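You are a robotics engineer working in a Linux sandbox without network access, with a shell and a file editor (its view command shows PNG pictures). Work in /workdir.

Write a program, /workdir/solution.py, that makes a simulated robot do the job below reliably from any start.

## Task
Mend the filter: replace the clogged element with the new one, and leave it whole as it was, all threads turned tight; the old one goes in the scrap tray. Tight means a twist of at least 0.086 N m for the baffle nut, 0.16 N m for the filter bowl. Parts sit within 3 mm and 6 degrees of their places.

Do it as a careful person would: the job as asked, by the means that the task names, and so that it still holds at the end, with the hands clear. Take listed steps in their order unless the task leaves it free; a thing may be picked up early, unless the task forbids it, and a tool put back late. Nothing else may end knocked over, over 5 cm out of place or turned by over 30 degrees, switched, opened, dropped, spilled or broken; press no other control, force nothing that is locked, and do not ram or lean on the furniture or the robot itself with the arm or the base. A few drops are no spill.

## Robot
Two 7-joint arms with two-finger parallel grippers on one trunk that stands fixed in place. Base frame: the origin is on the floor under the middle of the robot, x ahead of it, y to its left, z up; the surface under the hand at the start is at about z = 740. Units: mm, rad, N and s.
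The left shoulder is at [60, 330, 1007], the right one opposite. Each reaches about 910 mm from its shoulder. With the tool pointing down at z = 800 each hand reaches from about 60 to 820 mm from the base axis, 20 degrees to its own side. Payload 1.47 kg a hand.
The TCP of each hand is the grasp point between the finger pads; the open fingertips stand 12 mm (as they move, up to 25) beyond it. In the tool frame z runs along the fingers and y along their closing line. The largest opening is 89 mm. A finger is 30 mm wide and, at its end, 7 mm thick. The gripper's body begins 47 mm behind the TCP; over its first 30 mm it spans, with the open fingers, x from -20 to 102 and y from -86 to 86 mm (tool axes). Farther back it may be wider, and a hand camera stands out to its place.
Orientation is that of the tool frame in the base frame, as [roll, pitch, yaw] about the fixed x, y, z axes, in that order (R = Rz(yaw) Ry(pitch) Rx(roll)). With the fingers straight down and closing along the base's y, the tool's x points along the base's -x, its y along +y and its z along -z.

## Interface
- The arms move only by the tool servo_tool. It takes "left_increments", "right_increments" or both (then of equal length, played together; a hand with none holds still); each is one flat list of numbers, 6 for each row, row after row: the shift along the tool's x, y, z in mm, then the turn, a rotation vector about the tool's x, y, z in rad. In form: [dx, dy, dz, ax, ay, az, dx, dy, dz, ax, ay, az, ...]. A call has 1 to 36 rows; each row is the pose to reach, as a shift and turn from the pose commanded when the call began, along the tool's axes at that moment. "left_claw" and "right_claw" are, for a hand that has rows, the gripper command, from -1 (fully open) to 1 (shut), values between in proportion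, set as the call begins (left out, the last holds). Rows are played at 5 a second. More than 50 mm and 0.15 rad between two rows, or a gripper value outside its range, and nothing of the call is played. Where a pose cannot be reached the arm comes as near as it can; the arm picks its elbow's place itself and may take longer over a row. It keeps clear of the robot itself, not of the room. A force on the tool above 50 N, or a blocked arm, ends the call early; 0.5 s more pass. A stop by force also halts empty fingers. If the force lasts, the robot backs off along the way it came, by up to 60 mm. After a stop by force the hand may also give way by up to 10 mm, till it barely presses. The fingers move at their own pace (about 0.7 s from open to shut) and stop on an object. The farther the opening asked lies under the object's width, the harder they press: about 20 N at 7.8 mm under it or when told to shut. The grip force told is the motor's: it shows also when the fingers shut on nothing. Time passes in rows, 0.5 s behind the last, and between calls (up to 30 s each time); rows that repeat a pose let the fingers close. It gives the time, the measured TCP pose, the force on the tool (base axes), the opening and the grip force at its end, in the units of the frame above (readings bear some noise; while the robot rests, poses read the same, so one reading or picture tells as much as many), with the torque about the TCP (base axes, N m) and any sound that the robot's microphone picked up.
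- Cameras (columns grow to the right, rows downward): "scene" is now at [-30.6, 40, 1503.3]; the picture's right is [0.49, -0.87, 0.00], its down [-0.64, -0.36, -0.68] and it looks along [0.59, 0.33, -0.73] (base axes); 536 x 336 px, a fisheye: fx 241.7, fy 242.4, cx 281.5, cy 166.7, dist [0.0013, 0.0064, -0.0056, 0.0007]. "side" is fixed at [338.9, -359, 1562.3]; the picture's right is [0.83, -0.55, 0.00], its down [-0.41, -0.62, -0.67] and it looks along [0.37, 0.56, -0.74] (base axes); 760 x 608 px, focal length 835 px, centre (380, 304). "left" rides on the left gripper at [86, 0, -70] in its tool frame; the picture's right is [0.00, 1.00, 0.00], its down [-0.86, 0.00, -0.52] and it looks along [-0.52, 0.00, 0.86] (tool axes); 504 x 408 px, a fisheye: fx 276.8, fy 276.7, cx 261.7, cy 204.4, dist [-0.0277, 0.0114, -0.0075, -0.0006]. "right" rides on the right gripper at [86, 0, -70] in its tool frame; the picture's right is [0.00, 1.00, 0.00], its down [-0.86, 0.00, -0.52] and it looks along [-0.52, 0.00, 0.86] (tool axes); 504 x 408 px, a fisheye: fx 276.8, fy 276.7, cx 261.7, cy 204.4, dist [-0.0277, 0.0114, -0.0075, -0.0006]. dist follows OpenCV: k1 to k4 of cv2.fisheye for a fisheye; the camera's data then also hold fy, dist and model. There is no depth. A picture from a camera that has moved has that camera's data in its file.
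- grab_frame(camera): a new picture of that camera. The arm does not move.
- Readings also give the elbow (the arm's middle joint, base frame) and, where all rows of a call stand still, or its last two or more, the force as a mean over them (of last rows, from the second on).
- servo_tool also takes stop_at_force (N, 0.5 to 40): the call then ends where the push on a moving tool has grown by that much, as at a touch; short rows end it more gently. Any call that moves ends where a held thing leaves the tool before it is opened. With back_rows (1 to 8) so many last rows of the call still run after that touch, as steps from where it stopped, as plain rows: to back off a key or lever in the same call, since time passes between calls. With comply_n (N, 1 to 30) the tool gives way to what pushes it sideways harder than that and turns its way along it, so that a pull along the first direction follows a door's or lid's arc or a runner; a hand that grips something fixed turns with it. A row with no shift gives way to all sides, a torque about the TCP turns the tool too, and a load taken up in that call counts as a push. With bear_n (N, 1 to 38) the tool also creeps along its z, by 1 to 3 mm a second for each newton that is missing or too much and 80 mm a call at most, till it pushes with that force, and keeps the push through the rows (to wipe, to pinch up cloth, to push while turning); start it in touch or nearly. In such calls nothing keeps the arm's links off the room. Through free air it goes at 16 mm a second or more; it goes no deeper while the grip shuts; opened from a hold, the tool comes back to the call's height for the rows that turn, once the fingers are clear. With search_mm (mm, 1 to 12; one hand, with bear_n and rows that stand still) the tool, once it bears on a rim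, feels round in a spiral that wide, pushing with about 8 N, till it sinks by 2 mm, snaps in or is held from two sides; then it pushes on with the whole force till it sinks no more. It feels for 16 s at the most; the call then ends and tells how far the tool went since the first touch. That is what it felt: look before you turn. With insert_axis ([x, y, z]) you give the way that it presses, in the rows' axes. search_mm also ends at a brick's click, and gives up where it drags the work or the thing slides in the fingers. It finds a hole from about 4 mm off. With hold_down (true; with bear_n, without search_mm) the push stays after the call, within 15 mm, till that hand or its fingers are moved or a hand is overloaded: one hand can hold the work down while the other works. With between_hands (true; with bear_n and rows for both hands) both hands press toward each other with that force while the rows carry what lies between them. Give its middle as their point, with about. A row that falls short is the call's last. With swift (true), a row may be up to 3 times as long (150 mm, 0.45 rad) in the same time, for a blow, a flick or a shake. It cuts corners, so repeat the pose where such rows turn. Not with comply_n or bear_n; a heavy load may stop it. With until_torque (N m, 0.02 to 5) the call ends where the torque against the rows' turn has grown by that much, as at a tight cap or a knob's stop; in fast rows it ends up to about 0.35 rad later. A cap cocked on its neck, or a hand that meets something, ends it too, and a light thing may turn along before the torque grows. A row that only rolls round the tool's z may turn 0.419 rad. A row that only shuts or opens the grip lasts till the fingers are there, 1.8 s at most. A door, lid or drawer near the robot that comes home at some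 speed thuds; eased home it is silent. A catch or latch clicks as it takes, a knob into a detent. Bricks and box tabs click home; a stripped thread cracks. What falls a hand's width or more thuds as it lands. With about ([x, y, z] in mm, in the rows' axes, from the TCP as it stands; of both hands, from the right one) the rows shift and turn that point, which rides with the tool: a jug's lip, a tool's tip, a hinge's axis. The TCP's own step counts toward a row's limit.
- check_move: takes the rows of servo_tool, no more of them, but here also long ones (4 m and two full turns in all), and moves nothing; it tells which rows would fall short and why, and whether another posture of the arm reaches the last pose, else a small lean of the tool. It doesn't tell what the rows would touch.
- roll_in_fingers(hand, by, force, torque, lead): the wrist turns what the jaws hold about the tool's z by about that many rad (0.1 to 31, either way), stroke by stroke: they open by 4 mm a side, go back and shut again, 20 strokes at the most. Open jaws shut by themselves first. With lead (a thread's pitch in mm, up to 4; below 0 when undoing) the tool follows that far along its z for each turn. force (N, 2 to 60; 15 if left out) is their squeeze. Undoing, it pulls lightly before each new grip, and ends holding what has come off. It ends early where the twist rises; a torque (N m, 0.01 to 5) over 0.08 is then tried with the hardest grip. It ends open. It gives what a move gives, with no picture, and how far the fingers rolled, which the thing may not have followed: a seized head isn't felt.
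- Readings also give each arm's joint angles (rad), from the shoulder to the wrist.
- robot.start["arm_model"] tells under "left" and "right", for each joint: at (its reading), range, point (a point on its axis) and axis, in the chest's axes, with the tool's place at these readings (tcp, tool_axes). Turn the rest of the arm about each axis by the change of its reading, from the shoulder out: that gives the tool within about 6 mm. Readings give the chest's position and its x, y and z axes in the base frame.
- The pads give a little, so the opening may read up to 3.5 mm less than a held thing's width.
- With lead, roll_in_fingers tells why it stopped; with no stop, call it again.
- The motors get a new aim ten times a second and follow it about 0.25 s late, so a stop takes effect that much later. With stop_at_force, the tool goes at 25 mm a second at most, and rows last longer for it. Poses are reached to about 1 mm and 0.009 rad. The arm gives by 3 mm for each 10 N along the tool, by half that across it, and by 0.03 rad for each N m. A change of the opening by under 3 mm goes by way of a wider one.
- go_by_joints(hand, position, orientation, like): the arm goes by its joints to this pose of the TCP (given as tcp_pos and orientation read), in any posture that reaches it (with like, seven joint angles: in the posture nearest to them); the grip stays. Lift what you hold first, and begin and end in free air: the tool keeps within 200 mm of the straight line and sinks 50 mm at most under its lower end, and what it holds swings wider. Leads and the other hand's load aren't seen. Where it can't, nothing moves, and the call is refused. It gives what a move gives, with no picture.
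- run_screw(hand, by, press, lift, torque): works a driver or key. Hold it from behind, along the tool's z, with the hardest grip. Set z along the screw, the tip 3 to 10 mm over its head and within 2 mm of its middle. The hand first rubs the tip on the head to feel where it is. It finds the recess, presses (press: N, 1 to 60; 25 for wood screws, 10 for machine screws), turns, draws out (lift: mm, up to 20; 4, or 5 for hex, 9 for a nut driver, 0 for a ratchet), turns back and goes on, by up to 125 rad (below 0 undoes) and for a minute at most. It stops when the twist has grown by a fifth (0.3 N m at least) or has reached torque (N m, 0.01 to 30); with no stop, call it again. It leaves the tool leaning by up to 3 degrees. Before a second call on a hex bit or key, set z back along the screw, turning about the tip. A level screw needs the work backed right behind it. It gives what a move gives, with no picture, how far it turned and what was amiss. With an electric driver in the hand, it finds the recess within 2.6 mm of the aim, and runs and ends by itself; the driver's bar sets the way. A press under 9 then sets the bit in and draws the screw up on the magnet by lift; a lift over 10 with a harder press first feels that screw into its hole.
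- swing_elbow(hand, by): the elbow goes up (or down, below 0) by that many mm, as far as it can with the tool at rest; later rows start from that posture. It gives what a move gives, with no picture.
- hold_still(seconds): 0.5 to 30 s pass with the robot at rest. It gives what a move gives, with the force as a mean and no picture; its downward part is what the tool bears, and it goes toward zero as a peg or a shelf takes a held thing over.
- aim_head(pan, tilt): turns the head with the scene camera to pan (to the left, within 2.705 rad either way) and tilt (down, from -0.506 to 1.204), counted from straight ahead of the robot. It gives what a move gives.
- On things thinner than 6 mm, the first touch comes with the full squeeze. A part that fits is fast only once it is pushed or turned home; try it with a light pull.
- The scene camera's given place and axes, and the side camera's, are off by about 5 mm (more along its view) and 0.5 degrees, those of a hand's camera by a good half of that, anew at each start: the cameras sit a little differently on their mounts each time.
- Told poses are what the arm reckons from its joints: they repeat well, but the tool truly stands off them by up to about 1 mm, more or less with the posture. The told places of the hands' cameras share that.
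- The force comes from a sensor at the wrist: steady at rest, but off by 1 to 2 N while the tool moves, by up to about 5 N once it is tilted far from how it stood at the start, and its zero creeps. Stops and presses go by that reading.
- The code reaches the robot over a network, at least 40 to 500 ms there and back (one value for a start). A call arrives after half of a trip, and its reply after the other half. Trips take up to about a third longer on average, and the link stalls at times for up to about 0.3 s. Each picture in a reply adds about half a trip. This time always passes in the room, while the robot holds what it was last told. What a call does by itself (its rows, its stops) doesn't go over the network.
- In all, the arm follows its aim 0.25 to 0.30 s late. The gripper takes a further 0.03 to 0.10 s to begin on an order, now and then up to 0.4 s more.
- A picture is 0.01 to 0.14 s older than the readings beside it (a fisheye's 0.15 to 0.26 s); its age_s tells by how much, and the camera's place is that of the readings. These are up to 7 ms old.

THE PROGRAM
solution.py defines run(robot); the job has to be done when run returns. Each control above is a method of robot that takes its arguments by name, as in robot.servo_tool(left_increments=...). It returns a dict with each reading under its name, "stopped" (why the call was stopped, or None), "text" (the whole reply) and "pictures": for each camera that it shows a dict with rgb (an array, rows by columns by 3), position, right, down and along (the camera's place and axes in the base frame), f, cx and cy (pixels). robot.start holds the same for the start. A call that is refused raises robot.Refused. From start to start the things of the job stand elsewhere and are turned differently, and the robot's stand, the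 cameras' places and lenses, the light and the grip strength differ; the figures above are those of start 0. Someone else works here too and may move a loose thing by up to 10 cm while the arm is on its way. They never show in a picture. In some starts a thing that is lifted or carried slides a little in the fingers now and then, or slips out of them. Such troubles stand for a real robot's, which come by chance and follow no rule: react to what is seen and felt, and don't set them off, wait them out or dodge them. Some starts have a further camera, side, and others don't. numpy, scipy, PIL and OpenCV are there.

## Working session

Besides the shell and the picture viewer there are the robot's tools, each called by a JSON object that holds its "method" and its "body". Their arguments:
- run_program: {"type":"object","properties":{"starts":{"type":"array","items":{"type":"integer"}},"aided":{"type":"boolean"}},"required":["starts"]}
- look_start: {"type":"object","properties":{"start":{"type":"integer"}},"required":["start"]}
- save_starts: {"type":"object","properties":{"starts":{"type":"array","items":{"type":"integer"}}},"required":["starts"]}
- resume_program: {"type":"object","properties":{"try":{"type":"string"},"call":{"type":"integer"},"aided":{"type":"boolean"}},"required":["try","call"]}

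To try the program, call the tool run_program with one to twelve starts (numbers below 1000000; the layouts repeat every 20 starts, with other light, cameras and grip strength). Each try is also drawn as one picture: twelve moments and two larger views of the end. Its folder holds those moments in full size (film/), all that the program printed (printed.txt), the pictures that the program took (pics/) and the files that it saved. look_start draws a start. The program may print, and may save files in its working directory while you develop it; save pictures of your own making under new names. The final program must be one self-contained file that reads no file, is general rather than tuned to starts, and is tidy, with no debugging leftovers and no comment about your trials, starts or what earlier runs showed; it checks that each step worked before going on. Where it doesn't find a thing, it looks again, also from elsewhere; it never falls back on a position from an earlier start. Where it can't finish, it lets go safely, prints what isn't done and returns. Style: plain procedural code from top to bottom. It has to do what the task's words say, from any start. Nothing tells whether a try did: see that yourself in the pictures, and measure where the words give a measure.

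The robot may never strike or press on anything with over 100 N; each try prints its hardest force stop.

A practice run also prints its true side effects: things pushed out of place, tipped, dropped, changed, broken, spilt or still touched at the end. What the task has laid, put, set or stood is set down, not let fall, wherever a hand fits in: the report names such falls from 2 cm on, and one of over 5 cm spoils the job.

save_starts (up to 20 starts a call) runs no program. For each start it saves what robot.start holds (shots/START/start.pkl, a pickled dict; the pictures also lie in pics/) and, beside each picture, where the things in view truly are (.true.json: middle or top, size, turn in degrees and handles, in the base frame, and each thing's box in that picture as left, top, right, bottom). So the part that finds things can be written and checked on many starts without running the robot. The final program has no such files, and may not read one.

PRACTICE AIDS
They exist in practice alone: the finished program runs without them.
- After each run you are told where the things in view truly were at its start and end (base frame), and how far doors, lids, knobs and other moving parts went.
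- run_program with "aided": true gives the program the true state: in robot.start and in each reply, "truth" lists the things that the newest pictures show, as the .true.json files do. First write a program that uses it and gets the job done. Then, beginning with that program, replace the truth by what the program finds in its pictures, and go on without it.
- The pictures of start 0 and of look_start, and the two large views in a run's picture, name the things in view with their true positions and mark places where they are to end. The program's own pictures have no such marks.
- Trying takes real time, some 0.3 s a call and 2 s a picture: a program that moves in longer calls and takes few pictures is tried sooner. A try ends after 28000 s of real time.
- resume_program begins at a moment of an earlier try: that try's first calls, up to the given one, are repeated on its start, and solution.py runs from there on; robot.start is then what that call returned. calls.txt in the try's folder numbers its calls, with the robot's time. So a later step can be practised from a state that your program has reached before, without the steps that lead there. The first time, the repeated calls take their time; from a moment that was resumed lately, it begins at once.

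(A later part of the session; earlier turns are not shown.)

```bash
cd /workdir; sed -n 820,1202p solution.py
```

```text
            continue
        pose = grip_pose(name, *pose[3:])
        middle, up = state.places[name][0], top_end(name) @ tool_axes(pose)
        glide(at_height(pose, here()[2] - 5))
        bumped = glide(pose, 3, stop_at_force=3) and here()[2] > pose[2] + 3
        if not bumped and close_on(name):
            state.in_hand = (middle - here()[:3]) @ tool_axes(pose) * [1, 0, 1]
            rise()
            lean = wrapped(np.arctan2(up[0], -up[2]), -2.4)
            return wrapped(lean, -0.7) % np.pi if name == NEW and lean < -0.7 else lean
        tried.append(pose)
        set_fingers(max(state.now["left_width"] + 4, opening_for(name)))
        rise()
        find(name, middle[:2])
    raise Stuck(f"the {name} could not be gripped")


def stand_height(name, lean, tilt):
    """The height of the TCP at which the held part, tilted like this, or a fingertip meets the bench."""
    part = PARTS[name]
    foot = -np.min(LOOKS[name][0][1] @ turned([0, tilt, 0])[2]) - (tool_axes([0, 0, 0, 0, lean]) @ state.in_hand)[2]
    return max(foot, fingertip(part.width) * np.cos(lean) + 15 * abs(np.sin(lean)))


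def set_down(pose):
    """Lower the held part till it stands, let go and rise. Tells whether it got down."""
    glide(at_height(pose, pose[2] + 45), 15)
    touch = feel_down(pose, 8)
    if touch is None or touch > 16:
        rise()
        return False
    spot = here()[:3] + tool_axes(pose) @ state.in_hand
    release()
    rise()
    state.lost_at = spot[:2]
    return True


def parking_cost(name, taken):
    """For each cell, how badly it suits a part: cramped, close to others, hard to reach, far from the filter."""
    centre, shoulder = state.places[FILTER][0], state.arm["point"][0]
    heights = height_map()
    room = ndimage.distance_transform_edt(on_bench() & (heights == 0) & ~taken) * CELL
    headroom = ndimage.distance_transform_edt(heights < 200) * CELL
    cost = 1.5 * np.maximum(0, 70 - room) + 1000 * (room < PARTS[name].radius + 12) + np.maximum(0, 130 - headroom)
    for other in PARTS.keys() & state.places.keys() - {OLD}:
        cost += np.maximum(0, (150 if BOWL in (name, other) else 100) - distance_from(state.places[other][0]))
    return (cost + 0.15 * distance_from(centre) + 0.6 * np.maximum(0, np.abs(distance_from(shoulder) - 530) - 80)
            + 0.2 * np.maximum(0, GRID[..., 1] - shoulder[1] + 180) + np.maximum(0, centre[1] - 60 - GRID[..., 1]))


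def park(name, upright_lean=0.0):
    """Stand the held part on a free piece of bench, or lay it so that the next grip can stand it up."""
    part = PARTS[name]
    lean = float(np.clip(upright_lean, -0.45, LEAN_FORTH))
    stands = abs(upright_lean - lean) < 0.85 * np.arctan2(part.radius, part.height / 2)
    if not stands:
        lean = float(np.clip(upright_lean - np.sign(upright_lean) * part.rests[1][0], -0.45, LEAN_FORTH))
    height, taken = stand_height(name, lean, upright_lean - lean), np.zeros(GRID.shape[:2], bool)
    for _ in range(6):
        cost = parking_cost(name, taken)
        dips = cost == ndimage.minimum_filter(cost, 9)
        options = [(cost[cell_of(xy)] + 3 * abs(yaw - 1.8), np.r_[xy, height + 1, yaw, lean])
                   for xy in GRID[dips][np.argsort(cost[dips])[:12]] for yaw in usable_yaws(xy)]
        pose = choose_pose(options, state.now["left_width"] + 15, name, [0 if stands else LEAN_BACK])
        travel(pose * [1, 1, 1, 1, lean < 0.3])
        shown, seen = from_above(look(), "bench", 2)
        spot = distance_from(pose) < part.radius
        if np.sum((seen - shown)[spot] > 0.7) < 0.15 * spot.sum():
            travel(pose)
            if set_down(pose):
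                if abs(lean) < 0.5 and lean == upright_lean:
                    state.places[name] = np.r_[state.lost_at, part.height / 2], np.eye(3)
                    still_there(name)
                return
        taken |= spot
    raise Stuck(f"there is no free place for the {name}")


def fetch(name):
    """Get a loose part into the upright hand, by way of the bench if it has fallen over or is hard to get at."""
    for _ in range(7):
        upright_lean = pick_up(name)
        if abs(upright_lean) < 0.02 and abs(here()[4]) < 0.05 and abs(state.now["left_width"] - PARTS[name].width) < 3:
            return
        park(name, upright_lean)
    raise Stuck(f"the {name} could not be stood up")


def in_tray():
    return OLD in state.places and under_block(state.places[TRAY], 48, 48)[cell_of(state.places[OLD][0])]


def scrap(name, upright_lean=0.0):
    """Set the held part down in the scrap tray, and see where it stands."""
    for _ in range(6):
        middle, axes = state.places[TRAY]
        options = []
        for x, y, lean in product((-20, 0, 20), (-20, 0, 20), (0, -0.2, -0.4)):
            xy, height = (middle + axes @ [x, y, 0])[:2], TRAY_FLOOR + stand_height(name, lean, upright_lean - lean)
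            options += [(np.hypot(x, y) + 3 * abs(yaw - 1.3) + 200 * abs(lean), np.r_[xy, height + 1, yaw, lean])
                        for yaw in usable_yaws(middle)]
        pose = choose_pose(options, state.now["left_width"] + 15, name)
        travel(pose)
        if not still_there(TRAY):
            continue
        glide(at_height(pose, pose[2] + 45), 15)
        if still_there(TRAY) and set_down(pose):
            state.places[name] = np.r_[state.lost_at, TRAY_FLOOR + PARTS[name].height / 2], np.eye(3)
            still_there(name)
            return
    raise Stuck(f"the {name} could not be set down in the tray")


# ---------------------------------------------------------------- work on the filter

def on_axis(height, turn=0.0):
    """The upright hand pose on the filter's axis, this far into the wrist's stroke."""
    centre = state.places[FILTER][0]
    return np.r_[centre[:2], height, bearing(centre) + STROKE_START + turn, 0]


def home_height(name):
    """The height of the TCP when it holds the part in its place on the filter."""
    part = PARTS[name]
    return part.seat + part.height / 2 + part.hold


def whole_stroke(name):
    return [on_axis(home_height(name), turn) for turn in np.linspace(0, STROKE, 7)]


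def feel_top(name):
    """Touch the part on the filter from above. Gives how far it stands proud of its place, or None if it is off."""
    part = PARTS[name]
    width = 0 if part.pitch else 14  # an element is touched on both sides of the stud
    pose = on_axis(part.seat + part.height + fingertip(width))
    travel(at_height(pose, pose[2] + 30), then=whole_stroke(name) if part.pitch else ())
    set_fingers(width)
    proud = feel_down(pose, 5)
    glide(at_height(pose, here()[2] + 12))
    return proud


def holds_fast(height):
    """Pull lightly on the held part. If a thread holds it, go back to this height."""
    pose = here()
    fast = glide(at_height(pose, pose[2] + 10), 1.2, stop_at_force=4) or measured()[0][2] < pose[2] + 4
    if fast:
        glide(at_height(pose, height))
    return fast


def draw_off(name):
    if glide(at_height(here(), CARRY), 5, stop_at_force=12):
        raise Mishap(f"the {name} is caught on the filter")


def lower_onto_filter(pose):
    """Lower the held part over the stud, feeling round if it lands on an edge. Gives how far it stays proud."""
    proud = feel_down(pose, 4)
    for _ in range(2):
        if proud is not None and proud > SEATED:
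            play(np.zeros((3, 6)), bear_n=4, search_mm=4)
            proud = measured()[0][2] - pose[2]
    return proud


def regrip(name, height, turn):
    """Open the fingers, turn the wrist to this point of its stroke, and grip again."""
    state.held = None
    pose = on_axis(height, turn)
    roll(pose[3] - here()[3], wait=4, width=opening_for(name))
    glide(pose)
    if not close_on(name):
        raise Mishap(f"the {name} is no longer on the filter")


def lift_off(name, proud):
    """Grip the topmost part on the filter, undo its thread if it has one, and lift it clear."""
    part, height = PARTS[name], home_height(name) + max(0, proud)
    set_fingers(opening_for(name) + 6)
    glide(on_axis(height), 4, stop_at_force=4)
    if not close_on(name):
        raise Mishap(f"the fingers found no hold on the {name}")
    state.in_hand = np.array([0, 0, part.hold])
    if part.pitch:
        roll(0.2, step=0.04)
        for _ in range(int(part.turns * 2 * np.pi / STROKE) + 5):
            angle = on_axis(0, STROKE)[3] - here()[3]
            lead = part.pitch * angle / (2 * np.pi)
            roll(angle, lead)
            height += lead
            if not holds_fast(height):
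                break
            regrip(name, height, 0)
        else:
            raise Stuck(f"the {name} does not come undone")
    draw_off(name)


def tighten(name, zero):
    """Turn on in small steps till the part's torque is reached, the stroke is used up, or it turns freely."""
    for count in range(14):
        torque = state.now["left_moment"][2] - zero
        if torque >= PARTS[name].tight:
            print(f"The {name} is tight at {torque:.2f} N m.")
            return True
        if here()[3] < on_axis(0, -0.25)[3] or (count > 2 and torque < 0.04):
            break
        roll(-0.05, step=0.03)
    return False


def screw_on(name):
    """Start the held part on its thread and turn it home. Tells whether it came tight."""
    part = PARTS[name]
    travel(on_axis(CARRY, STROKE), then=whole_stroke(name)[::-1])
    zero, turns_left, caught = state.now["left_moment"][2], part.turns, False
    if lower_onto_filter(on_axis(home_height(name) + part.pitch * part.turns, STROKE)) is None:
        return False
    play(np.zeros((5, 6)), bear_n=2)
    for _ in range(int(part.turns * 2 * np.pi / STROKE) + 6):
        start, height = here()[3], here()[2]
        angle = on_axis(0)[3] - start
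        stopped = roll(angle, part.pitch * angle / (2 * np.pi), 0.41 if turns_left > 1.3 else 0.15, until_torque=0.07)
        turns = (start - here()[3]) / (2 * np.pi)
        turns_left -= turns
        if stopped and tighten(name, zero):
            return True
        if not caught and not holds_fast(height - part.pitch * turns):
            return False
        caught = True
        regrip(name, home_height(name) + part.pitch * max(0, turns_left), STROKE)
    raise Mishap(f"the {name} turns without coming tight")


def slide_on(name):
    """Lower the held element onto its seat. Tells whether it got over the stud."""
    pose = on_axis(home_height(name))
    travel(pose)
    proud = lower_onto_filter(pose)
    return proud is None or proud < 25


def recover(mishap):
    """After a slip: open the hand, rise, and let the part come to rest."""
    print(f"Trying again: {mishap}.")
    state.held, state.lost_at = None, here()[:2]
    set_fingers(WIDE_OPEN)
    rise()
    note(state.robot.hold_still(seconds=4))


# ---------------------------------------------------------------- the job

def survey():
    """Find the filter, true up the hand camera on it, feel the bench's height, and find the loose things."""
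    clear_right_arm()
    get_ready()
    views = []
    for xy in ((470, 60), (560, 20), (400, 200), (560, 250), (400, -120)):
        views.append(look_from(np.array(xy), 330, 0.9))
        spots = likely_spots(FILTER, views[-1:], 1, 6)
        guesses = [guess for xy in spots for shift in (0, 20) for guess in resting_places(FILTER, xy + [shift, 0])]
        place, share = best_fit(FILTER, guesses, views[-1:], PERCH)
        if share > 0.5:
            break
    else:
        raise Stuck("the filter is nowhere to be seen")
    centre = place[0][:2]
    views += [look_from(centre + [20, 170], 290, 0.8), look_from(centre + [40, -30], 290, 2.0)]
    for height, turn in ((250, 3.6), (CARRY, 5.9), (CARRY, 4.2), (CARRY, 2.7), (CARRY, STROKE_START)):
        travel(np.r_[centre, height, bearing(centre) + turn, 0])
        views.append(look())
    place, share = fit(FILTER, (np.r_[centre, 0], place[1]), views, SLIDE + MOUNT, (10, 8, 6, 4, *FINE))
    if share < 0.5:
        raise Stuck("the filter could not be located exactly")
    state.places[FILTER] = place
    proud = feel_top(BOWL)
    if proud is None:
        raise Stuck("the filter bowl is not where it was seen")
    state.origin = state.origin + [0, 0, proud]
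    state.aim = measured()
    state.places[FILTER] = fit(FILTER, place, views, SLIDE + MOUNT, (8, 5, *FINE))[0]
    state.empty[:] = False
    find_bench_edges(views)
    for view in views:
        carve(view)
    glide(at_height(here(), CARRY + 20), width=WIDE_OPEN)
    for name in (TRAY, NEW):
        state.places[name], share = identify(name, views[:-4])
        if share < PLAIN:
            find(name, state.places[name][0][:2] if share > 0.35 else centre + [0, 100])


def take_off(name, put=park):
    """Take a part off the filter, if it is on, and put it down. Tells whether it was put down by hand."""
    for _ in range(4):
        proud = feel_top(name)
        if proud is None:
            return False
        try:
            lift_off(name, proud)
            put(name)
            return True
        except Mishap as mishap:
            recover(mishap)
    raise Stuck(f"the {name} could not be taken off")


def remove(name):
    if not take_off(name):
        set_fingers(WIDE_OPEN)
        find(name, state.lost_at)


def discard(name):
    done = take_off(name, scrap)
    for _ in range(4):
        if done and in_tray():
            return
        try:
            scrap(name, pick_up(name))
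            done = True
        except Mishap as mishap:
            recover(mishap)
    raise Stuck(f"the {name} is not in the scrap tray")


def install(name):
    """Put a loose part in its place on the filter, and make sure by touch that it is all the way down."""
    for _ in range(5):
        try:
            fetch(name)
            if screw_on(name) if PARTS[name].pitch else slide_on(name):
                release()
                proud = feel_top(name)
                if proud is not None and abs(proud) < SEATED:
                    return
            else:
                draw_off(name)
                park(name)
                continue
        except Mishap as mishap:
            recover(mishap)
        take_off(name)
    raise Stuck(f"the {name} does not go into its place")


def withdraw():
    """Set down or let go of whatever is held, and take the hand clear."""
    if state.held:
        feel_down(at_height(here(), 30), 5)
        release()
    rise()
    advance(at_height(here(), CARRY + 80))
    set_fingers(WIDE_OPEN)


def run(robot):
    vars(state).update(
        robot=robot, now=robot.start, chest=np.array(robot.start["chest position"]),
        arm={key: np.array(value) for key, value in robot.start["arm_model"]["left"].items()},
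        mount=np.zeros(6), bench=None, held=None, places={}, empty=np.zeros((len(LEVELS) - 1, *GRID.shape[:2]), bool))
    # The bench's height, front edge and side wall, cautiously assumed until the survey has measured them.
    state.origin, state.front, state.wall = np.array([0, 0, 740.0]), 400, 535
    state.aim = measured()
    state.lost_at = here()[:2]
    steps = [(remove, BOWL), (remove, NUT), (discard, OLD), (install, NEW), (install, NUT), (install, BOWL)]
    try:
        survey()
        while steps:
            action, name = steps[0]
            action(name)
            steps.pop(0)
        print("The filter is mended.")
    except (Stuck, Mishap, robot.Refused) as reason:
        print(f"Stopped: {reason}. Not done:", ", ".join(f"{action.__name__} the {name}" for action, name in steps))
    try:
        withdraw()
    except (Stuck, Mishap, robot.Refused) as reason:
        print(f"The hand could not be taken clear: {reason}.")
```

{"method": "run_program", "body": {"starts": [520,541,562,583,604,625,646,667,688,709], "aided": false}}

```text
start 520: the program ran to its end; ended at 671 s after 332 calls; force stops 0; side effects: none; picture: runs/036_start520/film.png
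truly, at the start (base frame, mm): new element middle [557.0, 135.0, 757.0], turned 148.0 degrees; baffle nut middle [548.0, 40.0, 827.0], turned -90.0 degrees; filter bowl middle [548.0, 40.0, 828.0], turned -90.0 degrees; clogged element middle [548.0, 40.0, 801.0], turned -90.0 degrees; scrap tray top [691.0, 201.0, 744.0], turned -123.0 degrees; spares tray middle [478.0, 200.0, 746.0], turned -90.0 degrees; scrap tray middle [691.0, 201.0, 755.0], turned -123.0 degrees; ejector plate middle [393.0, -173.0, 772.0], turned -90.0 degrees; core plate middle [508.0, -163.0, 749.0], turned -90.0 degrees
truly, at the end (base frame, mm): new element middle [548.0, 40.0, 801.0], turned 47.0 degrees; baffle nut middle [548.0, 40.0, 827.0], turned 60.0 degrees; filter bowl middle [548.0, 40.0, 828.0], turned 153.0 degrees; clogged element middle [692.0, 200.0, 761.0], turned -48.0 degrees; scrap tray top [691.0, 201.0, 744.0], turned -123.0 degrees; spares tray middle [478.0, 200.0, 746.0], turned -90.0 degrees; core plate middle [508.0, -163.0, 749.0], turned -90.0 degrees; cavity plate middle [623.0, -163.0, 751.0], turned -90.0 degrees; scrap tray middle [691.0, 201.0, 755.0], turned -123.0 degrees; ejector plate middle [393.0, -173.0, 772.0], turned -90.0 degrees; spacer block middle [393.0, -573.0, 757.0], turned -90.0 degrees; leaflet middle [894.0, 253.0, 873.0], turned -91.0 degrees; spacer block middle [393.0, -643.0, 757.0], turned -90.0 degrees
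The baffle nut is tight at 0.16 N m.
The filter bowl is tight at 0.25 N m.
The filter is mended.

start 541: the program ran to its end; ended at 637 s after 309 calls; force stops 0; side effects: none; picture: runs/036_start541/film.png
truly, at the start (base frame, mm): new element middle [465.0, 55.0, 757.0], turned 52.0 degrees; baffle nut middle [548.0, -10.0, 827.0], turned -90.0 degrees; filter bowl middle [548.0, -10.0, 828.0], turned -90.0 degrees; clogged element middle [548.0, -10.0, 801.0], turned -90.0 degrees; scrap tray top [639.0, 139.0, 744.0], turned -62.0 degrees; ejector plate middle [393.0, -223.0, 772.0], turned -90.0 degrees; core plate middle [508.0, -213.0, 749.0], turned -90.0 degrees; cavity plate middle [623.0, -213.0, 751.0], turned -90.0 degrees; spares tray middle [478.0, 150.0, 746.0], turned -90.0 degrees
truly, at the end (base frame, mm): new element middle [548.0, -10.0, 801.0], turned -6.0 degrees; baffle nut middle [548.0, -10.0, 827.0], turned 38.0 degrees; filter bowl middle [548.0, -10.0, 828.0], turned 149.0 degrees; clogged element middle [638.0, 137.0, 761.0], turned -39.0 degrees; scrap tray top [639.0, 139.0, 744.0], turned -62.0 degrees; scrap tray middle [639.0, 139.0, 755.0], turned -62.0 degrees; spares tray middle [478.0, 150.0, 746.0], turned -90.0 degrees; core plate middle [508.0, -213.0, 749.0], turned -90.0 degrees; cavity plate middle [623.0, -213.0, 751.0], turned -90.0 degrees; ejector plate middle [393.0, -223.0, 772.0], turned -90.0 degrees; leaflet middle [903.0, 89.0, 873.0], turned -85.0 degrees; spacer block middle [393.0, -623.0, 757.0], turned -90.0 degrees
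The baffle nut is tight at 0.16 N m.
The filter bowl is tight at 0.28 N m.
The filter is mended.

start 562: the program ran to its end; ended at 617 s after 305 calls; force stops 0; side effects: none; picture: runs/036_start562/film.png
truly, at the start (base frame, mm): new element middle [640.0, -1.0, 757.0], turned 135.0 degrees; baffle nut middle [548.0, -10.0, 827.0], turned -90.0 degrees; filter bowl middle [548.0, -10.0, 828.0], turned -90.0 degrees; clogged element middle [548.0, -10.0, 801.0], turned -90.0 degrees; scrap tray top [623.0, 165.0, 744.0], turned -77.0 degrees; spares tray middle [478.0, 150.0, 746.0], turned -90.0 degrees; ejector plate middle [393.0, -223.0, 772.0], turned -90.0 degrees; scrap tray middle [623.0, 165.0, 755.0], turned -77.0 degrees; core plate middle [508.0, -213.0, 749.0], turned -90.0 degrees; cavity plate middle [623.0, -213.0, 751.0], turned -90.0 degrees
truly, at the end (base frame, mm): new element middle [548.0, -10.0, 801.0], turned 27.0 degrees; baffle nut middle [548.0, -10.0, 827.0], turned 24.0 degrees; filter bowl middle [548.0, -10.0, 828.0], turned 137.0 degrees; clogged element middle [623.0, 165.0, 761.0], turned -14.0 degrees; scrap tray top [623.0, 165.0, 744.0], turned -77.0 degrees; spares tray middle [478.0, 150.0, 746.0], turned -90.0 degrees; scrap tray middle [623.0, 165.0, 755.0], turned -77.0 degrees; core plate middle [508.0, -213.0, 749.0], turned -90.0 degrees; cavity plate middle [623.0, -213.0, 751.0], turned -90.0 degrees; ejector plate middle [393.0, -223.0, 772.0], turned -90.0 degrees; leaflet middle [877.0, 56.0, 873.0], turned -81.0 degrees; spacer block middle [393.0, -623.0, 757.0], turned -90.0 degrees
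The baffle nut is tight at 0.19 N m.
The filter bowl is tight at 0.29 N m.
The filter is mended.

start 583: the program ran to its end; ended at 641 s after 304 calls; force stops 0; side effects: none; picture: runs/036_start583/film.png
truly, at the start (base frame, mm): new element middle [446.0, -36.0, 757.0], turned -135.0 degrees; baffle nut middle [548.0, -10.0, 827.0], turned -90.0 degrees; filter bowl middle [548.0, -10.0, 828.0], turned -90.0 degrees; clogged element middle [548.0, -10.0, 801.0], turned -90.0 degrees; scrap tray top [609.0, 180.0, 744.0], turned -82.0 degrees; ejector plate middle [393.0, -223.0, 772.0], turned -90.0 degrees; spares tray middle [478.0, 150.0, 746.0], turned -90.0 degrees; core plate middle [508.0, -213.0, 749.0], turned -90.0 degrees; scrap tray middle [609.0, 180.0, 755.0], turned -82.0 degrees; cavity plate middle [623.0, -213.0, 751.0], turned -90.0 degrees
truly, at the end (base frame, mm): new element middle [548.0, -9.0, 801.0], turned -171.0 degrees; baffle nut middle [548.0, -10.0, 827.0], turned 32.0 degrees; filter bowl middle [548.0, -10.0, 828.0], turned 113.0 degrees; clogged element middle [609.0, 180.0, 761.0], turned -24.0 degrees; scrap tray top [609.0, 180.0, 744.0], turned -82.0 degrees; spares tray middle [478.0, 150.0, 746.0], turned -90.0 degrees; scrap tray middle [609.0, 180.0, 755.0], turned -82.0 degrees; core plate middle [508.0, -213.0, 749.0], turned -90.0 degrees; leaflet middle [805.0, 95.0, 873.0], turned -90.0 degrees; cavity plate middle [623.0, -213.0, 751.0], turned -90.0 degrees; ejector plate middle [393.0, -223.0, 772.0], turned -90.0 degrees; spacer block middle [393.0, -623.0, 757.0], turned -90.0 degrees
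The baffle nut is tight at 0.18 N m.
The filter bowl is tight at 0.27 N m.
The filter is mended.

start 604: the program ran to its end; ended at 632 s after 308 calls; force stops 0; side effects: none; picture: runs/036_start604/film.png
truly, at the start (base frame, mm): new element middle [466.0, -21.0, 757.0], turned 116.0 degrees; baffle nut middle [548.0, -10.0, 827.0], turned -90.0 degrees; filter bowl middle [548.0, -10.0, 828.0], turned -90.0 degrees; clogged element middle [548.0, -10.0, 801.0], turned -90.0 degrees; scrap tray top [622.0, 168.0, 744.0], turned -118.0 degrees; ejector plate middle [393.0, -223.0, 772.0], turned -90.0 degrees; core plate middle [508.0, -213.0, 749.0], turned -90.0 degrees; spares tray middle [478.0, 150.0, 746.0], turned -90.0 degrees; cavity plate middle [623.0, -213.0, 751.0], turned -90.0 degrees
truly, at the end (base frame, mm): new element middle [549.0, -10.0, 801.0], turned 67.0 degrees; baffle nut middle [548.0, -10.0, 827.0], turned 32.0 degrees; filter bowl middle [548.0, -10.0, 828.0], turned 124.0 degrees; clogged element middle [624.0, 166.0, 761.0], turned -48.0 degrees; scrap tray top [622.0, 168.0, 744.0], turned -118.0 degrees; spares tray middle [478.0, 150.0, 746.0], turned -90.0 degrees; scrap tray middle [622.0, 168.0, 755.0], turned -118.0 degrees; core plate middle [508.0, -213.0, 749.0], turned -90.0 degrees; cavity plate middle [623.0, -213.0, 751.0], turned -90.0 degrees; ejector plate middle [393.0, -223.0, 772.0], turned -90.0 degrees; leaflet middle [820.0, 194.0, 873.0], turned -87.0 degrees; spacer block middle [393.0, -623.0, 757.0], turned -90.0 degrees
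The baffle nut is tight at 0.21 N m.
The filter bowl is tight at 0.28 N m.
The filter is mended.

start 625: the program ran to its end; ended at 573 s after 302 calls; force stops 0; side effects: none; picture: runs/036_start625/film.png
truly, at the start (base frame, mm): new element middle [669.0, 38.0, 757.0], turned -111.0 degrees; baffle nut middle [548.0, -10.0, 827.0], turned -90.0 degrees; filter bowl middle [548.0, -10.0, 828.0], turned -90.0 degrees; clogged element middle [548.0, -10.0, 801.0], turned -90.0 degrees; scrap tray top [649.0, 191.0, 744.0], turned -87.0 degrees; spares tray middle [478.0, 150.0, 746.0], turned -90.0 degrees; ejector plate middle [393.0, -223.0, 772.0], turned -90.0 degrees; scrap tray middle [649.0, 191.0, 755.0], turned -87.0 degrees; core plate middle [508.0, -213.0, 749.0], turned -90.0 degrees
truly, at the end (base frame, mm): new element middle [548.0, -10.0, 801.0], turned -155.0 degrees; baffle nut middle [548.0, -10.0, 827.0], turned -1.0 degrees; filter bowl middle [548.0, -10.0, 828.0], turned 135.0 degrees; clogged element middle [650.0, 190.0, 761.0], turned -46.0 degrees; scrap tray top [649.0, 191.0, 744.0], turned -87.0 degrees; spares tray middle [478.0, 150.0, 746.0], turned -90.0 degrees; core plate middle [508.0, -213.0, 749.0], turned -90.0 degrees; cavity plate middle [623.0, -213.0, 751.0], turned -90.0 degrees; scrap tray middle [649.0, 191.0, 755.0], turned -87.0 degrees; leaflet middle [849.0, 74.0, 873.0], turned -86.0 degrees; ejector plate middle [393.0, -223.0, 772.0], turned -90.0 degrees; spacer block middle [393.0, -623.0, 757.0], turned -90.0 degrees
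The baffle nut is tight at 0.17 N m.
The filter bowl is tight at 0.28 N m.
The filter is mended.

start 646: the program ran to its end; ended at 601 s after 306 calls; force stops 0; side effects: none; picture: runs/036_start646/film.png
truly, at the start (base frame, mm): new element middle [399.0, 52.0, 757.0], turned -177.0 degrees; baffle nut middle [498.0, 40.0, 827.0], turned -90.0 degrees; filter bowl middle [498.0, 40.0, 828.0], turned -90.0 degrees; clogged element middle [498.0, 40.0, 801.0], turned -90.0 degrees; scrap tray top [585.0, 210.0, 744.0], turned -103.0 degrees; spares tray middle [428.0, 200.0, 746.0], turned -90.0 degrees; ejector plate middle [343.0, -173.0, 772.0], turned -90.0 degrees; core plate middle [458.0, -163.0, 749.0], turned -90.0 degrees; scrap tray middle [585.0, 210.0, 755.0], turned -103.0 degrees; cavity plate middle [573.0, -163.0, 751.0], turned -90.0 degrees
truly, at the end (base frame, mm): new element middle [498.0, 39.0, 801.0], turned 155.0 degrees; baffle nut middle [498.0, 40.0, 827.0], turned 8.0 degrees; filter bowl middle [498.0, 40.0, 828.0], turned 151.0 degrees; clogged element middle [585.0, 209.0, 761.0], turned -46.0 degrees; scrap tray top [585.0, 210.0, 744.0], turned -103.0 degrees; spares tray middle [428.0, 200.0, 746.0], turned -90.0 degrees; scrap tray middle [585.0, 210.0, 755.0], turned -103.0 degrees; core plate middle [458.0, -163.0, 749.0], turned -90.0 degrees; cavity plate middle [573.0, -163.0, 751.0], turned -90.0 degrees; ejector plate middle [343.0, -173.0, 772.0], turned -90.0 degrees; spacer block middle [343.0, -573.0, 757.0], turned -90.0 degrees; leaflet middle [828.0, 284.0, 873.0], turned -74.0 degrees; spacer block middle [343.0, -643.0, 757.0], turned -90.0 degrees
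The baffle nut is tight at 0.18 N m.
The filter bowl is tight at 0.25 N m.
The filter is mended.

start 667: the program ran to its end; ended at 586 s after 304 calls; force stops 0; side effects: none; picture: runs/036_start667/film.png
truly, at the start (base frame, mm): new element middle [376.0, 23.0, 757.0], turned 68.0 degrees; baffle nut middle [498.0, -10.0, 827.0], turned -90.0 degrees; filter bowl middle [498.0, -10.0, 828.0], turned -90.0 degrees; clogged element middle [498.0, -10.0, 801.0], turned -90.0 degrees; scrap tray top [594.0, 158.0, 744.0], turned -120.0 degrees; spares tray middle [428.0, 150.0, 746.0], turned -90.0 degrees; scrap tray middle [594.0, 158.0, 755.0], turned -120.0 degrees; ejector plate middle [343.0, -223.0, 772.0], turned -90.0 degrees; core plate middle [458.0, -213.0, 749.0], turned -90.0 degrees
truly, at the end (base frame, mm): new element middle [498.0, -10.0, 801.0], turned 16.0 degrees; baffle nut middle [498.0, -10.0, 827.0], turned 18.0 degrees; filter bowl middle [498.0, -10.0, 828.0], turned 118.0 degrees; clogged element middle [595.0, 159.0, 761.0], turned -35.0 degrees; scrap tray top [594.0, 158.0, 744.0], turned -120.0 degrees; spares tray middle [428.0, 150.0, 746.0], turned -90.0 degrees; scrap tray middle [594.0, 158.0, 755.0], turned -120.0 degrees; core plate middle [458.0, -213.0, 749.0], turned -90.0 degrees; cavity plate middle [573.0, -213.0, 751.0], turned -90.0 degrees; ejector plate middle [343.0, -223.0, 772.0], turned -90.0 degrees; leaflet middle [812.0, 221.0, 873.0], turned -88.0 degrees; spacer block middle [343.0, -623.0, 757.0], turned -90.0 degrees
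The baffle nut is tight at 0.21 N m.
The filter bowl is tight at 0.25 N m.
The filter is mended.

start 688: the program ran to its end; ended at 649 s after 310 calls; force stops 0; side effects: none; picture: runs/036_start688/film.png
truly, at the start (base frame, mm): new element middle [611.0, 73.0, 757.0], turned -69.0 degrees; baffle nut middle [498.0, 40.0, 827.0], turned -90.0 degrees; filter bowl middle [498.0, 40.0, 828.0], turned -90.0 degrees; clogged element middle [498.0, 40.0, 801.0], turned -90.0 degrees; scrap tray top [570.0, 212.0, 744.0], turned -98.0 degrees; ejector plate middle [343.0, -173.0, 772.0], turned -90.0 degrees; core plate middle [458.0, -163.0, 749.0], turned -90.0 degrees; spares tray middle [428.0, 200.0, 746.0], turned -90.0 degrees; cavity plate middle [573.0, -163.0, 751.0], turned -90.0 degrees; scrap tray middle [570.0, 212.0, 755.0], turned -98.0 degrees
truly, at the end (base frame, mm): new element middle [498.0, 39.0, 801.0], turned 8.0 degrees; baffle nut middle [498.0, 40.0, 827.0], turned 82.0 degrees; filter bowl middle [498.0, 40.0, 828.0], turned 134.0 degrees; clogged element middle [571.0, 210.0, 761.0], turned -47.0 degrees; scrap tray top [570.0, 212.0, 744.0], turned -98.0 degrees; spares tray middle [428.0, 200.0, 746.0], turned -90.0 degrees; scrap tray middle [570.0, 212.0, 755.0], turned -98.0 degrees; core plate middle [458.0, -163.0, 749.0], turned -90.0 degrees; cavity plate middle [573.0, -163.0, 751.0], turned -90.0 degrees; leaflet middle [762.0, 218.0, 873.0], turned -93.0 degrees; ejector plate middle [343.0, -173.0, 772.0], turned -90.0 degrees; spacer block middle [343.0, -573.0, 757.0], turned -90.0 degrees; spacer block middle [343.0, -643.0, 757.0], turned -90.0 degrees
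The baffle nut is tight at 0.17 N m.
The filter bowl is tight at 0.28 N m.
The filter is mended.

start 709: the program ran to its end; ended at 726 s after 326 calls; force stops 0; side effects: none; picture: runs/036_start709/film.png
truly, at the start (base frame, mm): new element middle [389.0, -23.0, 757.0], turned 113.0 degrees; baffle nut middle [498.0, -10.0, 827.0], turned -90.0 degrees; filter bowl middle [498.0, -10.0, 828.0], turned -90.0 degrees; clogged element middle [498.0, -10.0, 801.0], turned -90.0 degrees; scrap tray top [608.0, 129.0, 744.0], turned -106.0 degrees; spares tray middle [428.0, 150.0, 746.0], turned -90.0 degrees; ejector plate middle [343.0, -223.0, 772.0], turned -90.0 degrees; core plate middle [458.0, -213.0, 749.0], turned -90.0 degrees; scrap tray middle [608.0, 129.0, 755.0], turned -106.0 degrees
truly, at the end (base frame, mm): new element middle [499.0, -10.0, 801.0], turned 65.0 degrees; baffle nut middle [498.0, -10.0, 827.0], turned 9.0 degrees; filter bowl middle [498.0, -10.0, 828.0], turned 137.0 degrees; clogged element middle [608.0, 128.0, 761.0], turned 54.0 degrees; scrap tray top [608.0, 129.0, 744.0], turned -106.0 degrees; scrap tray middle [608.0, 129.0, 755.0], turned -106.0 degrees; spares tray middle [428.0, 150.0, 746.0], turned -90.0 degrees; core plate middle [458.0, -213.0, 749.0], turned -90.0 degrees; cavity plate middle [573.0, -213.0, 751.0], turned -90.0 degrees; ejector plate middle [343.0, -223.0, 772.0], turned -90.0 degrees; leaflet middle [823.0, 85.0, 873.0], turned -98.0 degrees; spacer block middle [343.0, -623.0, 757.0], turned -90.0 degrees
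The baffle nut is tight at 0.19 N m.
The filter bowl is tight at 0.27 N m.
The filter is mended.
```

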